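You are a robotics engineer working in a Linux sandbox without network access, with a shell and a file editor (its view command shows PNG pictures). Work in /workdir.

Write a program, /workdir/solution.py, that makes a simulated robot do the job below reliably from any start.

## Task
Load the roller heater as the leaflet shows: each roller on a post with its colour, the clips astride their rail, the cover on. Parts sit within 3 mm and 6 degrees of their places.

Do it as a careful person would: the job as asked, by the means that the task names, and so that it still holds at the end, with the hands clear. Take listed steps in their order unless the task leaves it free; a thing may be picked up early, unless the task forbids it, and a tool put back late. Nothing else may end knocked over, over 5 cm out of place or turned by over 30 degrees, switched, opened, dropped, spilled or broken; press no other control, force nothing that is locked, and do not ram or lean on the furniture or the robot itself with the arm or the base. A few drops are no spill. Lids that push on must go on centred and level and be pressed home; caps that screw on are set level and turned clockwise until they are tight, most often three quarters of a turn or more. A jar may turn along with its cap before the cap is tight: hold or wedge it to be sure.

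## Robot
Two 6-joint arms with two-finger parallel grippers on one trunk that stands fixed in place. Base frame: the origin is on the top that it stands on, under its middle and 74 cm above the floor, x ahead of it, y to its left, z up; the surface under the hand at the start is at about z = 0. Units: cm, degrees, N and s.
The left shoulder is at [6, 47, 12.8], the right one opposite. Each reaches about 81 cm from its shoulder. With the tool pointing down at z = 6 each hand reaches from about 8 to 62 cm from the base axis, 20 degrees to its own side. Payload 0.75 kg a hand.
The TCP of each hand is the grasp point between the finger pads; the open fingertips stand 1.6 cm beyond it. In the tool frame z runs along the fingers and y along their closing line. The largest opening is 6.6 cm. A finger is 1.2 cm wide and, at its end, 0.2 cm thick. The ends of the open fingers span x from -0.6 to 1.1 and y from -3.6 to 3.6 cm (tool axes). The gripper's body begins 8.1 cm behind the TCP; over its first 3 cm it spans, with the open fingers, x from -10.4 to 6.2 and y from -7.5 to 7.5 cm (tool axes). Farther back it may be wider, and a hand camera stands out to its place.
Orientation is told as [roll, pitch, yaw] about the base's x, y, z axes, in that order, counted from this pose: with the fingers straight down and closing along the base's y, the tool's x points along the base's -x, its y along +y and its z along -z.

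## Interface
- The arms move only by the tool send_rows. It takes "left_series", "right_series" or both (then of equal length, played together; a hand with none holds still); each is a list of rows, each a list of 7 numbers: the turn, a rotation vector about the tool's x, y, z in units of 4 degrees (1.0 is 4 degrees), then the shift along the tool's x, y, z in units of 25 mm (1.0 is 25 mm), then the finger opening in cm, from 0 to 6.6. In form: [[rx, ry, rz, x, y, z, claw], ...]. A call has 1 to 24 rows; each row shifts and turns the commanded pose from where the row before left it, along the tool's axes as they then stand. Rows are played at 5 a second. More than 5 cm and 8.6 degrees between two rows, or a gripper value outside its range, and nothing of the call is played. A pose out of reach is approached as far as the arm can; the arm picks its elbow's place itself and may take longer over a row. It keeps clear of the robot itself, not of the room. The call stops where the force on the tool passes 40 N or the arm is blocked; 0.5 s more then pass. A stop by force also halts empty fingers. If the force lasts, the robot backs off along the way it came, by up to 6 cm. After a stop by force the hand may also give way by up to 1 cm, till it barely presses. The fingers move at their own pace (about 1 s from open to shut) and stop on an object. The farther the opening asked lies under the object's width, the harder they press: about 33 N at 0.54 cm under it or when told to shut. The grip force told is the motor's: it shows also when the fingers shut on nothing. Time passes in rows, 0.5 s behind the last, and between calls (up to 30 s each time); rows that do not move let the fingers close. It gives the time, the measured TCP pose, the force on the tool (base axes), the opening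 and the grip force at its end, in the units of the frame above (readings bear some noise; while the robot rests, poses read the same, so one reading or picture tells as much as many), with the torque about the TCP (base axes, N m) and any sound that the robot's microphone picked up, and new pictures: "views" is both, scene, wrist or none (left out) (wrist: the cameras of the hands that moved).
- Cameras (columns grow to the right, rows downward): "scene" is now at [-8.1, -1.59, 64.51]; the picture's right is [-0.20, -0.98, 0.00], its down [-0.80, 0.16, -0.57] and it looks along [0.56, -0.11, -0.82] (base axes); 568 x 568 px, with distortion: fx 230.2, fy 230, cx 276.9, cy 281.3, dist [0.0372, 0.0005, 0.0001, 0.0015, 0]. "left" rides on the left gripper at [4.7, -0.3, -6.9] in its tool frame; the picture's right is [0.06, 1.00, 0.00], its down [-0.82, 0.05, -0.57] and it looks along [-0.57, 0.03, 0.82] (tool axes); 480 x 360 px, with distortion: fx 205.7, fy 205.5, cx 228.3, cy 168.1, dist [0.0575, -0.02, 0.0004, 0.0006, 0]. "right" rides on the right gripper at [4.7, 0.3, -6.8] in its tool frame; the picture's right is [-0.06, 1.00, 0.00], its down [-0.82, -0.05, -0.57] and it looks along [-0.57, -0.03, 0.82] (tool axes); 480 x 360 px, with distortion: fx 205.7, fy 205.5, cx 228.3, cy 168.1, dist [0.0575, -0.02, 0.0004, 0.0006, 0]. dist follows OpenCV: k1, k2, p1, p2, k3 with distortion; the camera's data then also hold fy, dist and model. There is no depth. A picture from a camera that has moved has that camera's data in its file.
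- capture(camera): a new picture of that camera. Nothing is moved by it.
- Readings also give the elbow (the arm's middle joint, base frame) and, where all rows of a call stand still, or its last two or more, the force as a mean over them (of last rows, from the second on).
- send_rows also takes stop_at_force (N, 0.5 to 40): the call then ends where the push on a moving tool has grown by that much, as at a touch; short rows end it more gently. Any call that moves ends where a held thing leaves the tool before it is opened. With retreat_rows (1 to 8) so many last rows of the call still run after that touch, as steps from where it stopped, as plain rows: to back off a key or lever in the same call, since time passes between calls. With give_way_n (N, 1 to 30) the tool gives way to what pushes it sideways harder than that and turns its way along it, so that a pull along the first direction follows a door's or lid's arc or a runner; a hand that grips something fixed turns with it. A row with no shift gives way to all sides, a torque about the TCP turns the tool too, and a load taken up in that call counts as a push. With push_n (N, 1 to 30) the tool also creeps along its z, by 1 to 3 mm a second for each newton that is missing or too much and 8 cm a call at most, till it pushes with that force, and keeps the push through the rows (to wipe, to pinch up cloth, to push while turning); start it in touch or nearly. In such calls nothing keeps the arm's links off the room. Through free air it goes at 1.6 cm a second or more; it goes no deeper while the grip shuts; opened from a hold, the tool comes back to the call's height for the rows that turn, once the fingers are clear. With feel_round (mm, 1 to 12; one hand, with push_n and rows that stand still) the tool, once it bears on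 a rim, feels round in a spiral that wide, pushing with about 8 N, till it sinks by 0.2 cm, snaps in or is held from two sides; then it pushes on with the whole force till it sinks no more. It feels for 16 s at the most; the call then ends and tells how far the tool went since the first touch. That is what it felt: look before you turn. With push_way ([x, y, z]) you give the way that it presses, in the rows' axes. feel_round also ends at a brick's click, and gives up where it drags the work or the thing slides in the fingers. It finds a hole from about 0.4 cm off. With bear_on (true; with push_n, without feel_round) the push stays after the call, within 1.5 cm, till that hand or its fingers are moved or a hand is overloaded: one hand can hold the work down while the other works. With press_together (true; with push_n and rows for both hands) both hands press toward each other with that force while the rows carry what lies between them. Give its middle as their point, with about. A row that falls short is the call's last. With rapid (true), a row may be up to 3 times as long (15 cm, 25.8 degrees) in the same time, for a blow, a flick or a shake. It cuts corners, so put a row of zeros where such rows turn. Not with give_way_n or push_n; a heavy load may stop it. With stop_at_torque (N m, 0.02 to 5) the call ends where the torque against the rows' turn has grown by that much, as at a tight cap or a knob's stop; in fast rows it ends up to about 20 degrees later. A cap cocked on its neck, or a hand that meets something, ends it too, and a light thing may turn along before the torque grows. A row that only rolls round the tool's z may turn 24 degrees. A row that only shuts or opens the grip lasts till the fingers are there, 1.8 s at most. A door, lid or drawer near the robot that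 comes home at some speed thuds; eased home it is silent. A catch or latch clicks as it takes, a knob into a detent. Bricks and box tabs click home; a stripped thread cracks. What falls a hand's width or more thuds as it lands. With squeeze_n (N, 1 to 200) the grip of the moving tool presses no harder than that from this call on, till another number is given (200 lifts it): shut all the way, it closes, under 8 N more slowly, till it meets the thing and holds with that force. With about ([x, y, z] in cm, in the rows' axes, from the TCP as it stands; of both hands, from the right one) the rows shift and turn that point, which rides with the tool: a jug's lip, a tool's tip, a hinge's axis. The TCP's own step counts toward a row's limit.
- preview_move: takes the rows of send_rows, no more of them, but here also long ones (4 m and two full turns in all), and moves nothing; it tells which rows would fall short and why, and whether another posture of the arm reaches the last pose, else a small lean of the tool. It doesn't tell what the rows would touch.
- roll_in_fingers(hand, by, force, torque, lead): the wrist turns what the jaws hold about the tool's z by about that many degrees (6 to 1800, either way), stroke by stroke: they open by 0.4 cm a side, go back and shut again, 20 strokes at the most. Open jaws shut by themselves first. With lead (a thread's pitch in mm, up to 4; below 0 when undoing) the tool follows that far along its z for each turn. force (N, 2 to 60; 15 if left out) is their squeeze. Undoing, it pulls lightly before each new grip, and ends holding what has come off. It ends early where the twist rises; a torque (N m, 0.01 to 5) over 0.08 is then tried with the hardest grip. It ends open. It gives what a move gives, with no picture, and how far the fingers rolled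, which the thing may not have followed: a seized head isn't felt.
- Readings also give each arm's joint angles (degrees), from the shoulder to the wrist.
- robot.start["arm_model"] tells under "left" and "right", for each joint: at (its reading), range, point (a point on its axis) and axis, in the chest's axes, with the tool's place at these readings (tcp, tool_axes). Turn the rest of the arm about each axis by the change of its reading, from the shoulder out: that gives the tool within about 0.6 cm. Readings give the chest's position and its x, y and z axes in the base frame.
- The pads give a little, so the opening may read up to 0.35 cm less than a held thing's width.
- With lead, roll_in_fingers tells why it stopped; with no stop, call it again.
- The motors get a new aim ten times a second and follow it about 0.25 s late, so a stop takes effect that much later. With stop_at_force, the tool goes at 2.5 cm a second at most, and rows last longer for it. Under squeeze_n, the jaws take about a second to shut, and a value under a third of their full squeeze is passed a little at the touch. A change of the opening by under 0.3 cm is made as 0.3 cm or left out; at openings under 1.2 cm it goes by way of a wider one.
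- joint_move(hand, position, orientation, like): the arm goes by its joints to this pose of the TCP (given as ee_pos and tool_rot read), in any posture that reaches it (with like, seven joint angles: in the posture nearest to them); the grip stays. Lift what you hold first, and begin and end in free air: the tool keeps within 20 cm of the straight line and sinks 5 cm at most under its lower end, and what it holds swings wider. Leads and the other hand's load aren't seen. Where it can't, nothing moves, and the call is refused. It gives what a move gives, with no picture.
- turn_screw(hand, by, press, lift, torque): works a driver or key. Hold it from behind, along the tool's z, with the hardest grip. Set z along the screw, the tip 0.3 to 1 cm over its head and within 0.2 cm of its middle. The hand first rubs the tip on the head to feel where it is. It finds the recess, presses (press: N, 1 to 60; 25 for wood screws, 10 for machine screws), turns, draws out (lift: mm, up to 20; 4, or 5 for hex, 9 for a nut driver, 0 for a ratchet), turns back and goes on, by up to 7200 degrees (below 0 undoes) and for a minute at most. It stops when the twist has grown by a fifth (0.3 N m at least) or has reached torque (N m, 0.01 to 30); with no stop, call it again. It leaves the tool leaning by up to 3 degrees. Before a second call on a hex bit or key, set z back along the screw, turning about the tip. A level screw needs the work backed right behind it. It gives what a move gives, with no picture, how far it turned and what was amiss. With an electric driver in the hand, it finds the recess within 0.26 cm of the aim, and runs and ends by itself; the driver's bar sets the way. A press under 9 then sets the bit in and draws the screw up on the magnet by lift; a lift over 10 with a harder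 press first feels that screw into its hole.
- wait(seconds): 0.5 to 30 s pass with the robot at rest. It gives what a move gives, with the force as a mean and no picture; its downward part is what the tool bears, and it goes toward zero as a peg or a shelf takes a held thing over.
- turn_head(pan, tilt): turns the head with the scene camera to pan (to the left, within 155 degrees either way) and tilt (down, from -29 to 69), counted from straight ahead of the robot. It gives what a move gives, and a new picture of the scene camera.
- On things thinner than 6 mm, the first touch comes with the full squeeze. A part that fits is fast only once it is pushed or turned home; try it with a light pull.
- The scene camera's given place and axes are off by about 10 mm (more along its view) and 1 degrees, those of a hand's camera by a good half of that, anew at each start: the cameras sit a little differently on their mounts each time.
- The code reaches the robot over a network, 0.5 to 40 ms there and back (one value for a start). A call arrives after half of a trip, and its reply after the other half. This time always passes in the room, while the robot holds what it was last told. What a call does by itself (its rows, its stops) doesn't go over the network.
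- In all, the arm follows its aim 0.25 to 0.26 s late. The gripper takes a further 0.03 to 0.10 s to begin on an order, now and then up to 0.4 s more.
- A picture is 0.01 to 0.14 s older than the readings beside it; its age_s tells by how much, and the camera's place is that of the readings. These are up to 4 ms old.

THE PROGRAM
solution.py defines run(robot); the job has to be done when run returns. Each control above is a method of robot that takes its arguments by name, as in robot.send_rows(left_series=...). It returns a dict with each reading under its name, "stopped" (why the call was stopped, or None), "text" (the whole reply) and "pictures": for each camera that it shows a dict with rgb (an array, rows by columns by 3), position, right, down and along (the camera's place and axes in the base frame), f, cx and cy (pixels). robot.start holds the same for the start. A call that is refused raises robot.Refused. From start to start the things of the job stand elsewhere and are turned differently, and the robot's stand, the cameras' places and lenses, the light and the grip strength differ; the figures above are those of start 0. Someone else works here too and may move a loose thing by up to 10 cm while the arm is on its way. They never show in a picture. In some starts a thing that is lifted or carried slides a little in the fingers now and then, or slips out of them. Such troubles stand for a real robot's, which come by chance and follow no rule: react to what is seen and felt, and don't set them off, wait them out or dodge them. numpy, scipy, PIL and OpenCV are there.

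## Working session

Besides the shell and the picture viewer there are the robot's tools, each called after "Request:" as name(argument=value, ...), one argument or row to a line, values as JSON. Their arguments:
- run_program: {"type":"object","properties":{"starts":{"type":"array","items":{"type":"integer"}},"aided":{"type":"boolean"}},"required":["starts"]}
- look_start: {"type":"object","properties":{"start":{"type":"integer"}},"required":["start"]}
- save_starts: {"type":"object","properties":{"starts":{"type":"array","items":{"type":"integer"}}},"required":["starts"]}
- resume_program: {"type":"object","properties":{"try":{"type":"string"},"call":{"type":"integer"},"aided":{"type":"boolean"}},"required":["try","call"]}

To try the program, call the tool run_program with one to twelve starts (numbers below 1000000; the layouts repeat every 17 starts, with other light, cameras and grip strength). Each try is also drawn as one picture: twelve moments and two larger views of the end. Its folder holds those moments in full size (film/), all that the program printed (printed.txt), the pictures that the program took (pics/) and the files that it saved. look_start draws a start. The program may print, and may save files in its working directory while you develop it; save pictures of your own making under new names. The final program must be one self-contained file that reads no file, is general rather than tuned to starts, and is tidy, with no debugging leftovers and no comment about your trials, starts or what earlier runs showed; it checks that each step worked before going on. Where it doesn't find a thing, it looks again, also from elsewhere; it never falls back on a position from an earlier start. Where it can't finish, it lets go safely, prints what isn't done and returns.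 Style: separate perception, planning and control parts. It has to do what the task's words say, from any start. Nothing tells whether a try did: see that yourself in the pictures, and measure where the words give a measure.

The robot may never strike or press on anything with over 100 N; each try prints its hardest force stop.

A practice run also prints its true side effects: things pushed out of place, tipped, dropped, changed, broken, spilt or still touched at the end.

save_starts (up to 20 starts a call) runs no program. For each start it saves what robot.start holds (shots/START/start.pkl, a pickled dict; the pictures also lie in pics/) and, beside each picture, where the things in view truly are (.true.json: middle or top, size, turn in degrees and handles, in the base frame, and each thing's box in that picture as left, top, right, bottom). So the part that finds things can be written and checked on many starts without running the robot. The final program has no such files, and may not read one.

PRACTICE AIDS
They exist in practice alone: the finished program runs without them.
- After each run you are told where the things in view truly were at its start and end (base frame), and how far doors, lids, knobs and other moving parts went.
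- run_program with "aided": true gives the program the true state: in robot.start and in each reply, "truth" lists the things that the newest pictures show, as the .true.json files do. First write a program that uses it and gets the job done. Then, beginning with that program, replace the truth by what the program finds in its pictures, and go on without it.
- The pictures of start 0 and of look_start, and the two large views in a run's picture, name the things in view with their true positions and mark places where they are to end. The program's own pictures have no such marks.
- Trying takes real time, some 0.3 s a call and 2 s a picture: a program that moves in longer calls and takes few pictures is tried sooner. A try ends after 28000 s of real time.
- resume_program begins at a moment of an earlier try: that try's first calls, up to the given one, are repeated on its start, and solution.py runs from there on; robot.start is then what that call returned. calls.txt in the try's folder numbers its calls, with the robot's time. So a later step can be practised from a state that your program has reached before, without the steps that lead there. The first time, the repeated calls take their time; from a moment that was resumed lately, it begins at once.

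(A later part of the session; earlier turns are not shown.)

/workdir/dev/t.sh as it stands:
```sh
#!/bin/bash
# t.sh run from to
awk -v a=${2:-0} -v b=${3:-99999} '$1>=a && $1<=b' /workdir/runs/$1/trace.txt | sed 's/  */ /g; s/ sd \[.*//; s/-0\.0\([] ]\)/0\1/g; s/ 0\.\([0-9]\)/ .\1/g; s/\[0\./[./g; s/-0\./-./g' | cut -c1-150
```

```bash
cd /workdir && dev/t.sh 024_start61 428 480; dev/t.sh 024_start61 546 587
```

```text
 428 go r [40.83 1.99 8.80] miss [.0 .1 -.2] [.22 -.08 .27] b0 F [11 12 5] w 1.63
 429 go r [41.00 1.99 8.73] miss [-.2 .2 -.1] [.05 -.08 -.34] b0.1 F [0 -0 4] w 1.63
 430 held clip 79/104 s0.91 at [41.00 1.96 8.77] yaw -7.7 tilt .7 d [.4 0 .0][-.01 -.03 .07]
 430 fit heater 73/78 s0.00 at [30.52 1.81 .15] yaw -7.9 tilt .1 d [0 .1 0][-.02 -.04 .15]
 430 AIM foot in seat [-.05 .08 3.63] sidestep [.00 .00 .00]
 430 TRUE heater [30.2, 1.6, 4.8] -8.0 clip [40.7, 1.7, 10.6] -8.0 rel [-.02 .06 5.60]
 431 go r [41.01 1.89 7.83] miss [.2 -.1 .0] [.02 -.01 .23] b0.3 F [-13 -17 -5] w 1.63
 432 go r [41.00 1.88 7.45] miss [.2 -.2 .1] [.04 -.01 .13] b0.4 F [17 22 4] w 1.63
 433 go r [41.01 1.88 7.48] miss [.2 -.2 .0] [.03 -.01 -.23] b0.1 F [10 13 2] w 1.63
 434 go r [41.05 1.75 7.01] miss [.2 -.2 .1] [-.02 .13 .27] b0.1 P1.4 dr0.00 F [18 24 4] w 1.63
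 435 go r [41.06 1.73 7.01] miss [0 .1 .1] [-.03 .14 -.20] b0.1 P0.0 dr0.23 F [15 18 3] w 1.63
 436 go r [41.16 1.78 7.04] miss [0 .2 .2] [-.13 .09 -.23] b0.1 P1.2 dr0.23 F [-17 -24 -0] w 1.63
 437 go r [41.13 1.79 7.03] miss [.2 .1 .1] [-.10 .08 -.19] b0.1 P2.6 dr0.23 F [-10 -16 6] w 1.63
 438 go r [41.11 1.82 6.98] miss [.1 .2 0] [-.07 .05 -.15] b0.1 P3.8 dr0.23 F [13 10 15] w 1.63
 439 go r [41.09 1.86 6.97] miss [.1 .1 0] [-.05 .02 -.19] b0.1 P4.7 dr0.24 F [-3 -8 10] w 1.63
 440 go r [41.05 1.86 6.96] miss [0 .1 -.1] [-.02 .01 -.19] b0.1 P5.9 dr0.24 F [7 4 13] w 1.63
 441 go r [41.08 2.00 6.64] miss [-.3 .1 .1] [-.05 -.12 .13] b0.1 P7.0 dr0.24 F [5 1 13] w 1.63
 442 go r [41.07 2.00 6.65] miss [-.2 .1 0] [-.04 -.13 -.21] b0.1 P6.3 dr0.07 F [-9 -9 6] w 1.63
 443 go r [41.05 1.98 6.63] miss [-.1 .1 0] [-.02 -.11 -.19] b0.1 P7.5 dr0.07 F [18 26 16] w 1.63
 444 go r [41.03 1.98 6.64] miss [-.1 .1 -.2] [.00 -.11 -.20] b0.1 P8.7 dr0.07 F [13 21 8] w 1.63
 445 go r [40.94 1.62 6.65] miss [.1 0 0] [.09 .25 -.22] b0.1 P9.9 dr0.07 F [17 26 11] w 1.63
 446 go r [41.04 1.78 6.36] miss [.3 .3 .2] [-.01 .09 .09] b0.1 P11.3 dr0.07 F [-12 -22 9] w 1.62
 446 pressed to 26 N, left -.07 miss [-.01 .09] push 11 max 11
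 447 go r [41.04 1.99 6.02] miss [-.1 .4 -.2] [-.00 -.12 .14] b0.1 P10.7 dr0.17 F [9 8 18] w 1.62
 448 go r [41.02 1.79 5.82] miss [-.2 -.2 -.1] [.01 .08 .01] b0.1 P9.9 dr0.01 F [9 15 16] w 1.62
 449 go r [41.02 1.74 5.79] miss [-.2 -.2 .4] [.01 .13 -.17] b0.1 P9.8 dr0.08 F [6 1 20] w 1.62
 450 go r [41.07 1.75 5.78] miss [0 .2 .3] [-.03 .12 -.20] b0.1 P10.9 dr0.10 F [-9 -19 15] w 1.62
 451 go r [41.09 1.76 5.79] miss [.2 .2 .1] [-.05 .11 -.21] b0.1 P12.1 dr0.10 F [-16 -28 12] w 1.62
 452 go r [41.09 1.76 5.79] miss [.2 .2 0] [-.06 .11 -.20] b0.1 P13.3 dr0.10 F [-2 -13 21] w 1.62
 453 go r [41.11 1.81 5.78] miss [.0 .4 -.2] [-.08 .07 -.19] b0.1 P14.6 dr0.10 F [-1 -11 22] w 1.62
 454 go r [41.10 1.82 5.77] miss [.2 .1 -.2] [-.07 .06 -.19] b0.1 P15.7 dr0.10 F [-15 -27 15] w 1.62
 455 go r [41.09 1.81 5.76] miss [.2 .1 -.1] [-.06 .07 -.19] b0.1 P16.9 dr0.10 F [13 10 25] w 1.62
 456 go r [41.08 1.81 5.75] miss [-.2 .3 .2] [-.04 .06 -.19] b0.1 P18.1 dr0.11 F [13 9 25] w 1.62
 457 go r [41.09 1.82 5.77] miss [.1 .1 .1] [-.05 .05 -.22] b0.1 P19.2 dr0.11 F [-14 -28 16] w 1.62
 458 go r [41.08 1.81 5.76] miss [.1 .1 .0] [-.04 .06 -.19] b0.1 P20.6 dr0.11 F [12 6 34] w 1.62
 458 pressed to 26 N, left .28 miss [-.04 .06] push 22 max 22
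 458 pressed to 26 N, left 1.43 miss [-.04 .06] push 22 max 22
 459 go r [41.11 2.15 9.91] miss [.1 0 -.1] [.02 -.06 .00] b0.1 F [-9 -14 -4] w 1.6
 460 fingers 2.3 -> 2.3
 461 go r [41.24 2.48 14.63] miss [-.4 .1 .0] [-.08 -.21 -.13] b0.1 F [-8 -11 -3] w 2.3
 461 CHECK_SEATED
 462 fit heater 88/103 s0.00 at [30.55 1.90 .08] yaw -7.7 tilt .1 d [.0 0 .2][.02 .09 .08]
 462 fit clip 121/132 s0.93 at [41.06 2.21 5.84] yaw -7.4 tilt 4.9 d [4.8 .4 .3][-.01 .21 .75]
 462 SITS 12 [4.8 .4 .3][-.01 .21 .75]
 462 TRUE heater [30.2, 1.6, 4.8] -8.0 clip [40.7, 1.8, 7.6] -8.0 rel [-.03 .16 2.60]
 463 go r [41.22 2.00 12.33] miss [.5 -.2 .2] [-.18 .08 .35] b0.1 F [20 25 4] w 2.3
 464 go r [41.07 2.26 11.41] miss [-.3 .5 .2] [-.03 -.18 -.34] b-.6 F [20 24 3] w 2.3
 465 go r [41.01 2.10 10.73] miss [-.1 .2 -.3] [.03 -.01 -.06] b-.6 F [18 23 4] w 2.3
 466 go r [40.99 1.98 10.00] miss [0 .1 .1] [.06 .10 .02] b-.6 F [7 9 5] w 2.3
 467 go r [41.06 2.08 9.71] miss [-.3 .1 .1] [-.02 .01 -.16] b-.2 F [4 6 5] w 2.3
 468 go r [40.98 2.14 9.33] miss [-.2 -.1 -.3] [.07 -.05 .22] b0.2 F [-5 -6 1] w 2.3
 469 fingers .0 -> 1.62
 470 go r [41.21 1.87 5.78] miss [1.6 -.6 .1] [-.10 .23 .69] b-.3 F [20 24 -1] w 1.58
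 471 go r [41.28 2.10 6.04] miss [.5 -.3 .2] [-.17 -.00 .63] b-.3 P0.0 dr0.00 F [20 27 -2] w 1.58
 472 go r [41.28 1.65 6.27] miss [-.3 .3 .1] [-.17 .44 .60] b-.3 P0.0 dr0.00 F [22 28 -2] w 1.6
 473 go r [41.25 2.00 6.49] miss [-.2 .3 .0] [-.14 .09 .58] b-.3 P0.0 dr0.00 F [20 26 -2] w 1.6
 474 go r [41.23 2.15 6.72] miss [.2 .1 .0] [-.13 -.06 .55] b-.3 P0.0 dr0.00 F [23 26 -2] w 1.6
 475 go r [41.15 1.85 6.90] miss [-.2 .3 .2] [-.04 .25 .57] b-.3 P0.0 dr0.00 F [22 25 -2] w 1.6
 476 go r [41.13 2.30 7.04] miss [-.1 -.1 -.3] [-.03 -.21 .63] b-.3 P0.0 dr0.00 F [22 28 -2] w 1.6
 477 go r [40.62 2.51 8.64] miss [-1.2 .4 -.2] [.49 -.42 -.77] b-.3 P0.0 dr0.00 F [17 24 5] w 1.6
 478 go r [40.66 2.45 13.02] miss [-.1 .2 -.1] [-.05 .11 -.10] b-.1 F [5 7 1] w 1.6
 479 go r [40.75 2.53 12.84] miss [.6 -.2 -.3] [-.13 -.02 .70] b0.2 F [-17 -22 -10] w 1.6
 480 go r [40.68 2.61 13.88] miss [.2 .2 .0] [-.06 -.10 -.34] b-.3 F [2 3 -4] w 1.6
 480 PLAN ('right', 'clip', 'held', 'grasp', 0, 'pitch 16', 'slot', 12, '[10.4 1.5 5.0]', 'tilt 0', 'cost 2.5')
 480 SEAT
 546 go r [41.00 .15 8.62] miss [.4 -.4 -.2] [.04 .10 .51] b0.5 F [-6 -8 0] w 1.62
 547 held clip 89/106 s0.89 at [40.99 .13 8.62] yaw -11.6 tilt .7 d [-.2 0 -.2][.00 -.03 .04]
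 547 fit heater 76/84 s0.00 at [30.62 .95 .12] yaw -11.7 tilt .0 d [.0 .0 -.2][.05 -.04 .12]
 547 AIM foot in seat [-.09 -.06 3.50] sidestep [.00 -.13 .00]
 547 TRUE heater [30.3, .7, 4.8] -12.0 clip [40.6, -.1, 10.4] -12.0 rel [-.16 -.14 5.40]
 548 go r [41.00 .21 7.91] miss [-.2 .1 .1] [.08 -.04 .01] b0.1 F [16 20 3] w 1.62
 549 go r [40.96 .14 7.67] miss [-.3 .1 .1] [.12 .03 -.10] b0.1 F [2 2 3] w 1.62
 550 go r [41.06 .20 7.27] miss [.0 -.1 -.1] [.02 -.03 .21] b0.7 F [-14 -17 -4] w 1.62
 551 go r [41.06 .20 7.25] miss [.0 -.1 -.1] [.02 -.03 -.18] b0.7 P0.0 dr-.04 F [5 7 5] w 1.62
 552 go r [41.08 .16 7.22] miss [.2 .0 0] [-.00 .01 -.17] b0.6 P1.1 dr-.05 F [4 6 2] w 1.62
 553 go r [41.09 .16 7.21] miss [.2 .0 0] [-.01 .01 -.19] b0.5 P2.1 dr-.05 F [4 6 -0] w 1.62
 554 go r [41.04 .08 7.18] miss [.3 -.1 -.1] [.04 .09 -.17] b0.4 P3.3 dr-.05 F [14 17 3] w 1.62
 555 go r [41.03 .18 7.19] miss [.0 -.1 .0] [.05 -.01 -.21] b0.4 P4.4 dr-.03 F [11 12 2] w 1.62
 556 go r [41.04 .08 7.09] miss [.2 -.2 .0] [.04 .09 -.10] b0.4 P5.7 dr-.03 F [11 15 2] w 1.62
 557 go r [41.06 .09 7.09] miss [.2 -.1 -.2] [.02 .08 -.20] b0.4 P6.3 dr0.00 F [5 6 2] w 1.62
 558 go r [41.04 .21 7.09] miss [.1 .1 -.2] [.05 -.04 -.21] b0.4 P7.5 dr0.00 F [11 14 4] w 1.62
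 559 go r [41.02 .21 7.04] miss [0 .2 -.2] [.06 -.05 -.15] b0.5 P8.8 dr0.00 F [1 5 0] w 1.62
 560 go r [41.03 .18 7.06] miss [0 .1 -.2] [.05 -.01 -.22] b0.7 P9.7 dr-.00 F [6 10 14] w 1.62
 561 go r [41.04 .17 7.05] miss [0 .1 0] [.04 .00 -.19] b0.7 P11.1 dr-.00 F [0 2 15] w 1.62
 562 go r [41.05 .07 6.62] miss [.5 -.3 -.1] [.04 .10 .24] b0.7 P12.2 dr-.00 F [-6 -4 11] w 1.62
 563 go r [41.07 .10 6.59] miss [.2 -.1 0] [.02 .07 -.16] b0.4 P10.8 dr0.17 F [12 10 10] w 1.62
 564 go r [41.08 .13 6.58] miss [0 .1 .1] [.01 .04 -.16] b0.4 P11.8 dr0.18 F [11 10 11] w 1.62
 565 go r [41.12 .26 6.24] miss [.1 -.1 -.2] [-.03 -.09 .19] b0.7 P12.7 dr0.18 F [-11 -17 9] w 1.62
 565 pressed to 26 N, left -.19 miss [-.03 -.09] push 12 max 13
 566 go r [41.06 .27 6.19] miss [.2 -.1 -.2] [.02 -.10 -.15] b0.4 P11.6 dr0.05 F [18 25 9] w 1.62
 567 go r [41.03 .09 6.22] miss [.2 .0 -.1] [.05 .08 -.24] b0.4 P12.5 dr0.03 F [16 25 8] w 1.6
 568 go r [41.08 .09 6.19] miss [.1 .1 -.1] [-.00 .08 -.17] b0.7 P14.0 dr0.03 F [5 -0 18] w 1.6
 569 go r [41.10 .20 5.68] miss [.1 -.2 .1] [-.02 -.03 .31] b0.7 P15.0 dr0.04 F [2 -1 18] w 1.6
 570 go r [41.09 .22 5.66] miss [.1 -.1 -.1] [-.00 -.05 -.17] b0.4 P13.1 dr-.03 F [7 11 6] w 1.6
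 571 go r [41.06 .19 5.65] miss [.1 -.1 -.2] [.02 -.02 -.18] b0.4 P14.2 dr-.03 F [17 24 9] w 1.6
 572 go r [41.06 .16 5.65] miss [.2 -.1 -.2] [.02 .01 -.18] b0.4 P15.3 dr-.03 F [12 19 9] w 1.6
 573 go r [41.06 .15 5.65] miss [.2 -.1 -.2] [.02 .02 -.18] b0.4 P16.4 dr-.03 F [14 20 9] w 1.6
 574 go r [41.04 .13 5.64] miss [.1 .2 -.2] [.04 .04 -.17] b0.4 P17.5 dr-.03 F [18 22 11] w 1.6
 575 go r [41.05 .07 5.25] miss [.4 -.1 -.1] [.03 .10 .22] b0.7 P18.6 dr-.03 F [2 4 17] w 1.6
 575 pressed to 26 N, left -.22 miss [.03 .10] push 17 max 19
 576 go r [41.09 .18 5.15] miss [.2 -.1 .1] [-.01 -.01 -.10] b0.5 P17.2 dr0.13 F [2 -4 15] w 1.6
 577 go r [41.09 .24 5.08] miss [-.1 .1 -.4] [-.01 -.07 -.13] b0.4 P17.8 dr0.13 F [17 20 13] w 1.6
 578 go r [41.09 .24 5.09] miss [-.1 .1 -.4] [-.01 -.07 -.21] b0.5 P18.6 dr0.11 F [18 24 18] w 1.6
 579 go r [41.09 .23 5.10] miss [-.1 .1 -.3] [-.01 -.06 -.21] b0.5 P19.9 dr0.11 F [8 15 16] w 1.6
 580 go r [41.09 .22 5.10] miss [-.1 .1 -.3] [-.01 -.05 -.20] b0.6 P21.3 dr0.11 F [6 12 21] w 1.6
 581 go r [41.10 .21 5.11] miss [-.1 .1 -.2] [-.02 -.04 -.21] b0.7 P22.5 dr0.11 F [3 7 25] w 1.6
 582 go r [41.09 .20 5.11] miss [0 .1 .0] [-.01 -.03 -.20] b0.7 P23.8 dr0.11 F [-1 1 21] w 1.6
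 582 pressed to 25 N, left .79 miss [-.01 -.03] push 25 max 25
 583 go r [41.25 .84 9.30] miss [0 .0 -.1] [-.01 -.00 .02] b0.6 F [-12 -12 -8] w 1.6
 584 fingers 2.3 -> 2.3
 585 go r [41.35 1.32 14.51] miss [.0 .2 .1] [-.07 -.15 -.01] b0.7 F [-15 -19 -7] w 2.3
 585 CHECK_SEATED
 586 fit heater 77/91 s0.00 at [30.60 1.00 .03] yaw -11.7 tilt .1 d [.0 -.1 .0][-.04 .05 .03]
 586 fit clip 110/127 s0.87 at [41.05 .26 5.09] yaw -11.1 tilt .6 d [.5 .4 .6][-.01 -.11 .04]
 586 SITS 12 [.5 .4 .6][-.01 -.11 .04]
 586 TRUE heater [30.3, .7, 4.8] -12.0 clip [40.7, .0, 6.9] -12.0 rel [-.08 -.02 1.90]
 586 PLAN ('right', 'clip', '[32.7 -22.7 2.4]', 'grasp', 1, 'pitch 8', 'slot', 11, '[10.4 -1.5 5.0]', 'tilt 0', 'cost 3.7')
 586 PICK
 587 go r [31.30 -22.95 16.05] miss [-.4 .3 -.5] [-.15 -.00 -.23] b0.0 F [7 10 1] w 3.5
```

```bash
cd /workdir; dev/t.sh 024_start64 528 570 | cut -c1-120; dev/t.sh 024_start64 592 626| cut -c1-120
```

```text
 528 held clip 87/104 s0.90 at [27.04 9.97 8.05] yaw -33.0 tilt .6 d [.5 -.1 -.1][.01 .00 .01]
 528 fit heater 70/77 s0.00 at [33.24 .68 .12] yaw 147.3 tilt .1 d [-.1 .0 .0][.03 .01 .12]
 528 AIM foot in seat [.16 -.03 2.93] sidestep [.00 .00 .00]
 528 TRUE heater [32.7, .8, 4.8] 148.0 clip [26.4, 10.0, 9.9] -33.0 rel [.18 -.04 4.90]
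 529 go r [27.04 10.29 8.11] miss [-.7 .1 .2] [-.12 -.21 -.53] b0.0 F [-7 -22 -5] w 1.66
 530 go r [26.90 9.96 7.36] miss [.2 -.2 0] [.02 .12 .22] b0.2 F [2 7 5] w 1.66
 531 go r [26.90 10.00 7.28] miss [.1 -.1 -.1] [.02 .09 -.12] b0.2 F [0 3 4] w 1.66
 532 go r [26.89 10.04 7.08] miss [.2 -.2 -.1] [.03 .04 -.00] b0.2 P0.7 dr-.03 F [-1 -4 2] w 1.66
 533 go r [26.84 10.17 7.07] miss [-.1 -.1 .0] [.08 -.09 -.20] b0.1 P0.7 dr-.07 F [-0 -1 1] w 1.66
 534 go r [26.87 10.17 6.99] miss [-.1 .1 0] [.05 -.09 -.12] b0.0 P1.8 dr-.07 F [4 12 4] w 1.66
 535 go r [26.99 10.10 6.95] miss [-.2 .1 .0] [-.06 -.02 -.16] b0.1 P2.5 dr-.05 F [-3 -12 -4] w 1.66
 536 go r [26.94 10.11 6.95] miss [-.2 0 0] [-.02 -.03 -.20] b0.2 P3.4 dr-.04 F [4 15 14] w 1.66
 537 go r [26.95 10.11 6.95] miss [-.2 .1 .0] [-.02 -.03 -.20] b0.2 P4.6 dr-.04 F [-1 -5 8] w 1.66
 538 go r [26.95 10.10 6.95] miss [-.2 .1 -.1] [-.03 -.02 -.20] b0.2 P5.7 dr-.04 F [4 11 12] w 1.66
 539 go r [26.93 10.06 6.96] miss [0 .1 .1] [-.01 .03 -.21] b0.2 P6.9 dr-.04 F [-2 -10 6] w 1.66
 540 go r [26.85 10.07 6.98] miss [.0 .2 0] [.07 .01 -.22] b0.2 P8.0 dr-.04 F [4 14 20] w 1.66
 541 go r [26.87 10.10 6.95] miss [0 .1 -.4] [.05 -.02 -.18] b0.2 P9.3 dr-.04 F [2 13 20] w 1.66
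 542 go r [26.91 10.09 6.96] miss [-.2 -.1 .2] [.01 -.01 -.21] b0.2 P10.3 dr-.04 F [1 6 16] w 1.66
 543 go r [26.92 10.09 6.95] miss [-.1 .1 .1] [.00 -.00 -.18] b0.2 P11.5 dr-.04 F [5 19 21] w 1.66
 544 go r [26.93 10.08 6.95] miss [0 .1 .0] [-.01 .00 -.20] b0.2 P12.6 dr-.04 F [1 6 17] w 1.66
 545 go r [26.89 10.04 6.75] miss [.2 0 .0] [.03 .05 -.00] b0.2 P13.7 dr-.04 F [1 6 17] w 1.66
 546 go r [26.89 10.09 6.72] miss [.1 .0 -.2] [.03 -.01 -.17] b0.2 P13.7 dr-.09 F [-1 5 20] w 1.66
 547 go r [26.92 10.11 6.61] miss [-.1 .0 -.1] [.00 -.03 -.09] b0.2 P14.7 dr-.09 F [0 -0 17] w 1.66
 548 go r [26.92 10.10 6.56] miss [-.1 -.1 .1] [-.00 -.02 -.14] b0.2 P15.2 dr-.08 F [3 8 18] w 1.66
 549 go r [26.90 10.09 6.53] miss [-.1 -.2 .1] [.02 -.01 -.10] b0.2 P16.0 dr-.07 F [4 17 22] w 1.66
 549 pressed to 26 N, left .10 miss [.02 -.01] push 17 max 17
 550 go r [26.89 10.08 6.48] miss [-.1 -.2 .1] [.03 .00 -.15] b0.2 P16.6 dr-.07 F [4 14 22] w 1.66
 551 go r [26.89 10.07 6.46] miss [-.1 -.2 .1] [.03 .01 -.18] b0.2 P17.4 dr-.08 F [-1 0 19] w 1.66
 552 go r [26.87 10.06 6.21] miss [.4 .3 -.2] [.06 .02 .05] b0.2 P18.5 dr-.08 F [-3 -11 16] w 1.66
 553 go r [26.87 10.03 6.12] miss [.3 -.2 -.1] [.05 .05 -.11] b0.0 P18.2 dr-.13 F [-3 1 15] w 1.66
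 554 go r [26.90 10.06 6.10] miss [.1 -.3 .1] [.02 .03 -.18] b-.2 P18.8 dr-.15 F [-1 6 13] w 1.66
 555 go r [26.91 10.05 6.10] miss [-.3 .1 .3] [.01 .03 -.20] b-.3 P19.9 dr-.15 F [5 20 13] w 1.66
 556 go r [26.90 10.05 5.66] miss [.5 -.2 -.2] [.02 .03 .24] b0.2 P21.0 dr-.15 F [-6 -17 16] w 1.66
 557 go r [26.94 10.07 5.63] miss [0 .1 -.2] [-.01 .01 -.16] b-.3 P19.6 dr-.22 F [3 16 15] w 1.66
 558 go r [26.94 10.10 5.65] miss [-.2 .2 .0] [-.02 -.02 -.17] b0 P20.5 dr-.22 F [-0 3 17] w 1.66
 559 go r [26.92 10.11 5.64] miss [-.1 .0 0] [.00 -.02 -.17] b0.2 P21.5 dr-.22 F [-5 -12 20] w 1.66
 560 go r [26.91 10.11 5.64] miss [-.1 .0 -.1] [.01 -.03 -.16] b0.2 P22.5 dr-.22 F [0 8 30] w 1.66
 561 go r [26.92 10.13 5.62] miss [-.1 .0 0] [.00 -.04 -.15] b0.2 P23.4 dr-.21 F [-0 9 30] w 1.66
 562 go r [26.92 10.13 5.62] miss [-.1 .0 0] [.00 -.04 -.15] b0.2 P24.2 dr-.21 F [-3 -10 21] w 1.66
 563 go r [26.93 10.13 5.62] miss [-.1 0 -.1] [-.00 -.05 -.14] b0.2 P25.0 dr-.21 F [2 7 28] w 1.66
 564 go r [26.93 10.13 5.62] miss [-.1 0 .0] [-.00 -.05 -.14] b0.2 P25.8 dr-.21 F [2 7 27] w 1.66
 564 pressed to 26 N, left .14 miss [-.00 -.05] push 27 max 27
 564 pressed to 26 N, left 1.29 miss [-.00 -.05] push 27 max 27
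 565 go r [26.87 10.05 9.82] miss [.3 -.2 -.2] [.14 .19 .00] b0 F [-4 -13 -10] w 1.66
 566 fingers 2.36 -> 2.35
 567 go r [27.28 10.44 14.39] miss [.1 .1 0] [-.09 .11 .11] b0.2 F [-6 -24 -8] w 2.36
 567 CHECK_SEATED
 568 fit heater 58/61 s0.00 at [33.13 .55 .09] yaw 147.5 tilt .0 d [.0 .0 .2][.02 .16 .09]
 568 fit clip 103/126 s0.81 at [26.70 9.84 5.68] yaw -32.2 tilt 1.1 d [-1.0 .4 .3][-.02 -.12 .59]
 568 SITS 10 [-1.0 .4 .3][-.02 -.12 .59]
 568 TRUE heater [32.6, .7, 4.8] 148.0 clip [26.1, 10.0, 7.5] -32.0 rel [-.04 -.06 2.50]
 569 go r [26.60 10.20 13.12] miss [-.6 0 .0] [.24 -.21 -.63] b-.3 F [7 24 3] w 2.36
 570 go r [26.75 9.89 11.26] miss [0 .0 .1] [.09 .10 .08] b0.4 F [0 4 6] w 2.36
 592 held clip 88/106 s0.88 at [26.59 9.95 8.27] yaw -32.2 tilt .3 d [.4 .0 -.1][.00 -.01 .02]
 592 fit heater 76/77 s0.00 at [32.95 .50 .11] yaw 147.9 tilt .1 d [-.1 .0 .2][-.01 .01 .11]
 592 AIM foot in seat [-.01 .01 3.15] sidestep [.00 -.13 .00]
 592 TRUE heater [32.5, .7, 4.8] 148.0 clip [26.0, 10.0, 10.1] -32.0 rel [-.04 -.06 5.10]
 593 go r [26.70 9.96 8.48] miss [-.5 .3 .2] [-.11 -.03 -.56] b-.2 F [7 26 4] w 1.65
 594 go r [26.62 9.86 7.89] miss [.0 .1 -.1] [-.02 .07 .02] b0.5 F [-0 5 5] w 1.65
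 595 go r [26.62 9.84 7.50] miss [.1 .1 -.2] [-.03 .09 .07] b0.7 F [1 5 5] w 1.65
 596 go r [26.59 9.86 7.11] miss [-.1 .0 .2] [.01 .08 .19] b0.8 F [2 4 6] w 1.65
 597 go r [26.54 9.94 6.97] miss [0 .1 -.3] [.05 -.00 -.06] b0.8 P0.0 dr-.11 F [3 10 12] w 1.65
 598 go r [26.56 9.95 6.97] miss [-.1 .0 0] [.04 -.01 -.20] b0.8 P0.4 dr-.12 F [-0 -1 9] w 1.65
 599 go r [26.58 9.98 6.95] miss [-.3 .0 .3] [.01 -.05 -.18] b0.8 P1.5 dr-.12 F [0 -0 10] w 1.65
 600 go r [26.59 10.00 6.94] miss [-.3 .2 -.1] [.01 -.06 -.19] b0.8 P2.6 dr-.12 F [3 14 18] w 1.65
 601 go r [26.62 10.00 6.93] miss [-.2 0 -.3] [-.03 -.07 -.19] b0.8 P3.7 dr-.12 F [-5 -16 5] w 1.65
 602 go r [26.63 10.00 6.93] miss [-.3 -.2 .4] [-.04 -.06 -.20] b0.8 P4.7 dr-.11 F [-4 -14 6] w 1.65
 603 go r [26.61 10.00 6.93] miss [0 .3 -.3] [-.02 -.07 -.19] b0.8 P5.9 dr-.11 F [4 15 18] w 1.65
 604 go r [26.60 10.01 6.92] miss [-.2 .1 .3] [-.00 -.07 -.20] b0.8 P7.0 dr-.11 F [5 15 18] w 1.65
 605 go r [26.61 9.99 6.92] miss [-.1 .1 -.2] [-.02 -.06 -.19] b0.8 P8.1 dr-.11 F [5 18 19] w 1.65
 606 go r [26.52 9.87 6.74] miss [-.2 -.4 .2] [.08 .07 -.02] b0.8 P9.3 dr-.11 F [5 17 17] w 1.65
 607 go r [26.53 9.88 6.73] miss [.2 .1 .0] [.07 .06 -.19] b0.8 P9.4 dr-.18 F [-7 -13 12] w 1.65
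 608 go r [26.63 10.02 6.52] miss [-.2 .2 -.2] [-.03 -.09 .01] b0.8 P10.5 dr-.18 F [-1 9 21] w 1.65
 608 pressed to 26 N, left .10 miss [-.03 -.09] push 10 max 10
 609 go r [26.63 10.02 6.50] miss [-.3 0 .3] [-.04 -.09 -.18] b0.8 P10.4 dr-.11 F [2 5 13] w 1.65
 610 go r [26.56 9.89 6.30] miss [.0 0 .0] [.03 .05 -.00] b0.8 P11.4 dr-.10 F [6 22 19] w 1.65
 611 go r [26.54 9.88 6.27] miss [.2 .0 -.4] [.05 .06 -.16] b0.8 P11.5 dr-.15 F [-7 -13 15] w 1.65
 612 go r [26.58 9.98 6.15] miss [-.2 -.2 .4] [.01 -.04 -.09] b0.8 P12.4 dr-.16 F [-2 3 21] w 1.65
 613 go r [26.58 10.00 6.06] miss [-.1 -.1 .0] [.02 -.07 -.11] b0.8 P12.9 dr-.15 F [4 15 22] w 1.65
 614 go r [26.53 9.91 5.62] miss [.1 .0 0] [.06 .02 .24] b0.8 P13.5 dr-.13 F [1 8 17] w 1.65
 615 go r [26.58 9.96 5.59] miss [-.2 .0 -.4] [.02 -.03 -.12] b0.8 P12.2 dr-.22 F [-1 12 25] w 1.65
 616 go r [26.60 10.00 5.57] miss [-.3 .2 -.1] [-.01 -.06 -.10] b0.8 P12.8 dr-.22 F [-1 4 20] w 1.65
 616 pressed to 26 N, left .10 miss [-.01 -.06] push 13 max 14
 617 go r [26.61 10.01 5.56] miss [-.1 .1 .1] [-.02 -.07 -.19] b0.8 P13.4 dr-.21 F [-4 -12 14] w 1.65
 618 go r [26.61 10.00 5.56] miss [-.2 .0 .0] [-.01 -.07 -.20] b0.8 P14.5 dr-.21 F [4 19 26] w 1.65
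 619 go r [26.60 10.01 5.56] miss [-.2 .0 .0] [-.00 -.08 -.20] b0.8 P15.7 dr-.21 F [4 19 25] w 1.65
 620 STOPPED stopped in row 1 (right hand): the force on the tool passed its limit at 40 N (the readings are from after 
 620 SETBACK the right arm stopped short: stopped in row 1 (right hand): the force on the tool passed its limit at 40 N 
 620 PRINT the right arm stopped short: stopped in row 1 (right hand): the force on the tool passed its limit at 40 N (t
 620 RECOVER
 621 fingers .0 -> 1.65
 622 fingers 2.3499999999999996 -> 2.35
 623 go r [26.96 10.76 16.49] miss [-2.3 .6 -.2] [.01 -.21 -1.99] b0.0 F [-8 -23 -8] w 2.35
 624 CHECK_SEATED
 625 fit heater 48/48 s0.00 at [32.99 .50 .08] yaw 147.9 tilt .1 d [-.1 .0 -.1][-.03 -.02 .08]
 625 fit clip 87/96 s0.89 at [26.51 9.76 5.62] yaw -31.6 tilt 3.3 d [-3.4 .2 .6][-.01 -.10 .54]
 625 SITS 10 [-3.4 .2 .6][-.01 -.10 .54]
 625 TRUE heater [32.5, .7, 4.8] 148.0 clip [25.9, 9.9, 7.5] -32.0 rel [-.07 -.20 2.50]
 626 go r [26.48 9.99 13.58] miss [-.5 .1 -.2] [-.01 -.24 -.37] b0.0 F [7 23 3] w 2.35
```

```bash
cd /workdir && cat dev/mkresume.py tmp/x4.py dev/load.py; cat src/50_find.py
```

```text
"""mkresume.py run call [python to edit st]: build a solution.py that carries the job's state at the last step boundary up to that call"""
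import sys,os,pickle,base64,zlib,copy; sys.path.insert(0,'/workdir/dev')
import replay, numpy as np
run,upto=sys.argv[1],int(sys.argv[2]); f=f'/workdir/tmp/state2_{run}_{upto}.pkl'
if not os.path.exists(f):
    S={}
    def patch(G):
        def snap(job,*a):
            sc=getattr(job,'scout',job)
            if getattr(job,'unchecked',None): return
            t=job.table; K=G['KINDS']; st=dict(k=len(G['_CALLS']),heater=t.heater,loaded=t.loaded,bare=t.bare,out=sc.out,loose=[(K.index(p.kind),p.place,p.doubt) for p in t.loose],
                hold=t.hold and (K.index(t.hold.kind),t.hold.hand,tuple(t.hold.grasp),t.hold.origin),lost=getattr(t,'lost',None) and (K.index(t.lost[0]),t.lost[1]))
            for h,a in sc.arms.items():
                st[h]={k:getattr(a,k) for k in('command','goal','heading','opening')}; st[h+'m']={k:v for k,v in vars(a.model).items()}
            S['s']=copy.deepcopy(st)
        G['_wrap'](G['Job'],'advance',before=snap)
    replay.replay(run,upto,patch); pickle.dump(S['s'],open(f,'wb'))
st=pickle.load(open(f,'rb')); os.system('/workdir/dev/build.sh')
if len(sys.argv)>3: exec(sys.argv[3])
open('/workdir/solution.py','a').write('_STATE = %r\n'%base64.b64encode(zlib.compress(pickle.dumps(st))).decode()); print('resume at call',st['k'],'loaded',sorted(st['loaded']))
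class _Done(BaseException): pass
_run2=_run
def _run(p):
    try: _run2(p)
    except _Done: pass
Job.wind_up=lambda s: None
_adv=Job.advance
def _a2(self):
    if len(self.table.loaded)>=_UNTIL: raise _Done
    _adv(self)
Job.advance=_a2
"""exec all source parts into one namespace"""
import glob, pickle, json, time, sys, numpy as np
for _f in sorted(glob.glob('/workdir/src/*.py')): exec(compile(open(_f).read(),_f,'exec'),globals())
from mont import *
np.set_printoptions(precision=3,suppress=True,linewidth=200)
def log(run): return pickle.load(open(f'/workdir/runs/{run}/log.pkl','rb'))
def shot(s): return pickle.load(open(f'/workdir/shots/{s}/start.pkl','rb'))
def truth(s): return json.load(open(f'/workdir/shots/{s}/pics/000_scene.true.json'))['things']
def drawfit(fits,s=2,flip=True,gamma=.75,blind=True):
    fits=fits if isinstance(fits,(list,tuple)) else [fits]
    v=fits[0].view if isinstance(fits[0],Fit) else fits[0]; im=255*(v.rgb/255)**gamma
    if blind: im=im*(1-.3*v.blind[...,None])+.3*v.blind[...,None]*np.array([0,0,255])
    im=cv2.resize(im.astype(np.uint8),None,fx=s,fy=s,interpolation=cv2.INTER_CUBIC)
    for f in fits:
        if not isinstance(f,Fit): continue
        i,px,o=f.visible_edges(); m=dict(zip(f.index,f.misses()[0]))
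        for k,p in zip(i,px):
            c=(255,255,0) if k not in m else (0,255,0) if abs(m[k])<1 else (255,0,0)
            cv2.circle(im,tuple((((p+.5)*s-.5)*16).astype(int)),18,c,-1,cv2.LINE_AA,4)
    return np.ascontiguousarray(im[::-1,::-1]) if flip else im
def crop(im,c,r):
    c=np.array(c).astype(int); return cv2.copyMakeBorder(im,r,r,r,r,0)[max(c[1],0):max(c[1],0)+2*r,max(c[0],0):max(c[0],0)+2*r]
def bundle(build,G,obs,fixed=(),reaches=(6,5,4,3,3,2.5,2.5,2.5),damp=30.):
    """obs: list of [view,pose,doubt,extra]; build(G,extra)->shape"""
    names=[k for k in G if k not in fixed]; T0=[o[1] for o in obs]; G0=dict(G)
    for R in reaches:
        A=np.eye(len(names))*damp;b=damp*np.array([G[k]-G0[k] for k in names]); keep=[];rs=[]; cache={}
        for o,t0 in zip(obs,T0):
            v,T,D,ex=o
            if ex not in cache: cache[ex]=[build(G,ex)]+[build({**G,k:G[k]+1e-5},ex) for k in names]
            f=Fit.__new__(Fit); f.view=v; f.shape=cache[ex][0]; f.pose=T; f.others=(); f.find_edges(R); r,J=f.misses(); Jg=[]
            for s in cache[ex][1:]: f.shape=s; Jg.append((f.misses()[0]-r)/1e-5)
            Jg=np.array(Jg).T; W=1/(1+(r/(R/4))**2)/.5**2; P=np.linalg.inv(D)
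            Hi=np.linalg.inv(J.T@(J*W[:,None])+P); gp=J.T@(W*r)+P@to_twist(inverse(t0)@T); Xm=J.T@(Jg*W[:,None])
            A+=Jg.T@(Jg*W[:,None])-Xm.T@Hi@Xm; b+=Jg.T@(W*r)-Xm.T@Hi@gp; keep.append((Hi,Xm,gp)); rs.append(np.median(np.abs(r)))
        d=-np.linalg.solve(A,b)
        for k,e in zip(names,d): G[k]+=e
        for o,(Hi,Xm,gp) in zip(obs,keep): o[1]=o[1]@from_twist(-Hi@(gp+Xm@d))
    print('res',np.array(rs).round(2)); print({k:round(float(x),3) for k,x in G.items()}); print('sd',dict(zip(names,np.sqrt(np.diag(np.linalg.inv(A))).round(3).tolist())))
    return G
def darkblind(v,thr=60):
    m=(cv2.GaussianBlur(v.rgb.max(2),(0,0),1)<thr).astype(np.uint8); m=cv2.morphologyEx(m,cv2.MORPH_OPEN,np.ones((7,7)))
    n,l,st,_=cv2.connectedComponentsWithStats(m); m=np.isin(l,[k for k in range(1,n) if st[k,4]>6000])
    v.blind[cv2.dilate(m.astype(np.uint8),np.ones((7,7)))>0]=1; return v
def rawview(r,h,d=(3,.8)): p=r['pictures'][h]; return View(p,read_camera_pose(p),spread(*d))
def zoom(f,size=300,pad=.75):
    im=drawfit(f,4,flip=False); px=(f.view.project(apply(f.pose,f.shape.points))+.5)*4; c=(px.min(0)+px.max(0))/2; r=int(min(700,np.ptp(px,axis=0).max()*pad))
    return np.ascontiguousarray(cv2.resize(crop(im,np.clip(c,0,[im.shape[1]-1,im.shape[0]-1]),r),(size,size),interpolation=cv2.INTER_AREA)[::-1,::-1])
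def args(run,k):
    def back(x):
        if isinstance(x,tuple):
            if x[0]=='View': v=View.__new__(View); v.__dict__.update(x[1]); v.maps={}; return v
            return KINDS[x[1]] if x[0]=='Kind' else heater_shape(x[1])
        return [back(y) for y in x] if isinstance(x,list) else x
    return back(pickle.load(open(f'/workdir/tmp/args_{run}_{k}.pkl','rb')))
FOOT = 0.5  # about the height at which a loose part stands, on a tray or on the table


def spots(view, stuff, height, radius, ring=None, length=0.0, least=0.3, count=12):
    """Where at that height a disc or a bar of the stuff shows, with none of it in a ring round it."""
    step = 0.2
    x, y = np.meshgrid(np.arange(0, 66, step), np.arange(-70, 70, step))
    pixels = view.project(np.stack([x, y, np.full_like(x, height)], -1))
    value = view.sample(view.map_of(stuff), pixels) * ~view.hidden(pixels)
    offsets = np.stack(np.meshgrid(*2 * [np.arange(-30, 31) * step]), -1)
    yaws, scores = np.arange(0, 180, 15 if length else 180), []
    for yaw in yaws:
        along, across = np.moveaxis(np.abs(offsets @ turn(2, yaw)[:2, :2]), -1, 0)
        distance = np.hypot(np.maximum(along - length / 2, 0), across)
        kernel = (distance <= radius) / (distance <= radius).sum()
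        if ring:
            band = (distance >= ring[0]) & (distance <= ring[1])
            kernel = kernel - 1.3 * band / band.sum()
        scores.append(cv2.filter2D(value, -1, kernel))
    score, found = np.max(scores, 0), []
    while len(found) < count and score.max() > least:
        cell = np.unravel_index(score.argmax(), score.shape)
        found.append((x[cell], y[cell], yaws[np.argmax([each[cell] for each in scores])]))
        score[np.hypot(x - x[cell], y - y[cell]) < 1.8 + length] = 0
    return found


def fit_heater(view, loaded, guess, doubt=spread((0.05, 0.05, 0.3), (0.1, 0.1, 0.03)), reaches=(8, 5, 4, 3)):
    fit = Fit(view, heater_shape(loaded), guess, doubt, reaches)
    return fit if fit.good(10, 0.6) else None


def find_heater(view, loaded, near=None, radius=32.0, swing=180):
    """Search for the heater round a pose, or on the whole table."""
    shape, stuffs = heater_shape(loaded), (DARK, PURPLE, PINK, GREEN)
    starts = turned(upright(30, 0) if near is None else near, np.arange(-swing, swing, 10) + 5)
    rough = search(view, shape, starts, radius, min(2.0, radius / 5), stuffs, count=4)
    fine = [search(view, shape, turned(T, (-6, -3, 0, 3, 6)), 2.0, 0.4, stuffs)[0] for _, T in rough]
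    for score, T in sorted(fine, key=lambda entry: -entry[0])[:2]:
        fit = fit_heater(view, loaded, T, spread((0.05, 0.05, 3), (1, 1, 0.03)), (12, 9, 6, 4, 3, 2.5))
        if score > 0.2 and fit and fit.support >= 70:
            return fit
    return None


def part_doubt(kind, shift, tilt, swing):
    return spread((tilt, tilt, 0.001 if kind.round else swing), shift)


def scored_fit(view, kind, guess, doubt, reaches, others):
    fit = Fit(view, kind.shape, guess, doubt, reaches, others)
    fit.score = match(view, kind.shape, fit.pose, np.zeros((1, 3)), [kind.stuff])[0]
    return fit


def fit_part(view, kind, guess, shift=0.3, tilt=0.3, swing=3.0, reaches=(6, 4, 3, 2.5), others=()):
    """Fit a part that should be within about that shift, tilt and turn of the guess."""
    fit = scored_fit(view, kind, guess, part_doubt(kind, shift, tilt, swing), reaches, others)
    return fit if fit.good(25, 0.4) and fit.score > 0.4 else None


def best_of(fits):
    return max(filter(None, fits), key=lambda fit: fit.score + fit.share, default=None)


def find_part(view, kind, guess, radius, swing=0, others=()):
    """Search for a part within a radius and a turn of the guess."""
    step = 4 if kind is COVER else 12
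    starts = [guess] if kind.round else turned(guess, np.arange(-(swing // step), swing // step + 1) * step)
    rough = search(view, kind.shape, starts, radius, max(0.15, radius / 12), [kind.stuff], count=3)
    tilt = 0.3 if tilt_of(guess) < 1 else 3
    return best_of(fit_part(view, kind, T, tilt=tilt, swing=6, others=others) for score, T in rough if score > 0.35)


def find_seated(view, kind, seat, others):
    """A part on its seat, or some way up its post or rail."""
    play = 0.25 if kind is COVER else 0.1
    return best_of(fit_part(view, kind, shifted(seat, rise * Z), (play, play, 0.3), 0.6 * kind.lean, 2, others=others)
                   for rise in np.arange(0, kind.entry + 0.3, 0.5))


def find_held(view, kind, tool, grasp, others):
    """A part between the fingers, which may have slid or swivelled there."""
    def fit_at(T):
        return fit_part(view, kind, T, 0.25, 2.5, 2.5, (8, 6, 4, 3, 2.5), others)

    fit = fit_at(tool @ inverse(grasp.tool))
    if fit and fit.score > 0.55 and fit.share > 0.6 and not (kind.round and grasp.makeshift):
        return fit
    slides = grid(1.5, 0.25)[:, :2] @ tool[:3, [0, 2]].T
    swivelled = [tool @ turned_about(inverse(grasp.tool), turn(1, angle), grasp.pinch) for angle in range(-48, 49, 6)]
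    return best_of([fit, *(fit_at(T) for _, T in best_shifts(view, kind.shape, swivelled, slides, [kind.stuff], 6))])


def handle_spots(view, foot):
    return spots(view, MAROON, foot + COVER_TOP + 1.3, 0.7, (2.2, 3.0), 5.6, 0.5, 3)


def find_standing(view, kind):
    """The poses of all parts of a kind that stand on the table or on a tray, and how doubtful each is."""
    if kind.round:
        size, radius, swing = kind.blocks[0, 2], 0.4, 0
        places = spots(view, kind.stuff, FOOT + ROLLER_HEIGHT, 0.42 * size, (0.62 * size, 0.92 * size), least=0.2)
    elif kind is CLIP:
        places, radius, swing = spots(view, YELLOW, FOOT + 2.2, 1.1, least=0.5), 1.0, 90
    else:
        places, radius, swing = handle_spots(view, FOOT), 1.5, 12
    found = []
    for x, y, yaw in places:
        fit = find_part(view, kind, upright(x, y, FOOT, yaw), radius, swing)
        if fit and fit.score > 0.55 and fit.share > 0.5 and -1.6 < fit.pose[2, 3] - FOOT < 1.0:
            middle = apply(fit.pose, kind.shape.middle)
            x, y, _ = view.unproject(view.project(middle), FOOT + kind.shape.middle[2])
            found.append((upright(x, y, FOOT, yaw_of(fit.pose)), np.trace(fit.covariance[3:, 3:])))
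    return found


def find_stains(view, kind, floor):
    """Points at which a part may lie, any way up, on a floor of that height."""
    height = floor + kind.shows_at
    places = handle_spots(view, floor) if kind is COVER else spots(view, kind.stuff, height, 0.7, least=0.55)
    return [np.array([x, y, height]) for x, y, _ in places]


def top_evidence(view, kind, place):
    """How plainly a roller shows a tinted disc, not a dark bore, within the white rim where this pose has its top."""
    evidence, ring = 0.0, kind.blocks[0, 2] * np.array([turn(2, angle)[:, 0] for angle in range(0, 360, 20)])
    for height, out in ((0, -1), (ROLLER_HEIGHT, 1)):
        pixels = view.project(apply(place, np.array([0.2 * ring, 0.75 * ring]) + height * Z))
        middle, rim = np.log(np.median(view.sample(view.rgb, pixels), 1) + 5)
        tinted = ramp((middle - rim) @ TINTS[kind.stuff], 0.08, 0.15)
        hollow = (1 - tinted) * ramp((rim - middle).mean(), 0.5, 0.9)
        facing = out * place[:3, 2] @ unit(view.eye - apply(place, height * Z))
        evidence += out * (tinted - hollow) * ramp(facing, 0.12, 0.4) * (1 - view.hidden(pixels).mean())
    return evidence


def right_way_up(views, kind, place, needed):
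    """The pose, turned end over end if it is a roller's and the views give that much evidence for it."""
    if kind.round and sum(top_evidence(view, kind, place) for view in views) < -needed:
        return place @ pose(turn(0, 180), ROLLER_HEIGHT * Z)
    return place


def triangulate(views, stuff, near):
    """The middle of the patch of that stuff that the views share round a point."""
    points = near + grid(4.0, 0.25) + np.arange(max(0.8 - near[2], -6), 8, 0.25)[:, None, None] * Z
    votes = np.zeros(points.shape[:2])
    for view in views:
        patches = np.where(view.blind > 0, 0.3, view.map_of(stuff)).astype(np.float32)
        votes = votes + view.sample(cv2.GaussianBlur(patches, (0, 0), 4), view.project(points))
    return points[votes >= 0.9 * votes.max()].mean(0) if votes.max() > 0.45 * len(views) else None


def attitudes(kind):
    """Rotations that cover all ways that a part may lie."""
    count = np.arange(160 if kind.round else 110)
    tilts = np.degrees(np.arccos(1 - 2 * count / count[-1]))
    return [turn(2, 137.5 * k) @ turn(1, tilt) @ turn(2, spin) for k, tilt in zip(count, tilts)
            for spin in range(0, 180, 180 if kind.round else 20) if kind.rests or tilt < 50]


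def fit_jointly(views, kind, guess, others):
    """Fit a part to several views at once. Returns how well it agrees with them, and its pose."""
    carry = adjoint(pose(p=kind.shape.middle))
    loose = carry @ part_doubt(kind, 0.4, 6, 6) @ carry.T
    for reach in (8, 8, 6, 5, 4, 3):
        fits = [Fit(view, kind.shape, guess, loose, [reach], others) for view in views]
        weights = [np.linalg.inv(fit.covariance + spread(0.3, 0.08)) for fit in fits]
        pull = sum(weight @ to_twist(inverse(guess) @ fit.pose) for weight, fit in zip(weights, fits))
        guess = guess @ from_twist(np.linalg.solve(sum(weights), pull))
    fits = [scored_fit(view, kind, guess, spread(0.3, 0.05), [3], others) for view in views]
    return np.average([fit.score + fit.share for fit in fits], weights=[fit.expected + 1 for fit in fits]) / 2, guess


def find_fallen(views, kind, near, others):
    """The pose of a part that lies any way round a point, from several views, or None."""
    middle = triangulate(views, kind.stuff, near)
    if middle is None:
        return None
    guesses, shifts = [pose(R, middle - R @ kind.shape.middle) for R in attitudes(kind)], grid(0.6, 0.3)
    guesses.sort(key=lambda T: -sum(match(view, kind.shape, T, shifts, [kind.stuff]).max() for view in views))
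    for _ in range(2):
        agreement, place = max((fit_jointly(views, kind, T, others) for T in guesses[:16]), key=lambda entry: entry[0])
        guesses = [turned_about(place, place[:3, :3] @ R @ place[:3, :3].T, apply(place, kind.shape.middle))
                   for R in (turn(0, 0), turn(0, 180), turn(2, 90))]
    sunk = max(-kind.span(place)[0], 0)
    return shifted(right_way_up(views, kind, place, 0), sunk * Z) if agreement > 0.6 and sunk < 1.5 else None


def looks_like_wood(view, points):
    pixels = view.project(points)
    hue, saturation, value = np.moveaxis(cv2.cvtColor(view.sample(view.rgb, pixels), cv2.COLOR_RGB2HSV), -1, 0)
    return (hue > 15) & (hue < 50) & (saturation > 0.27) & (value > 60) & ~view.hidden(pixels)
```

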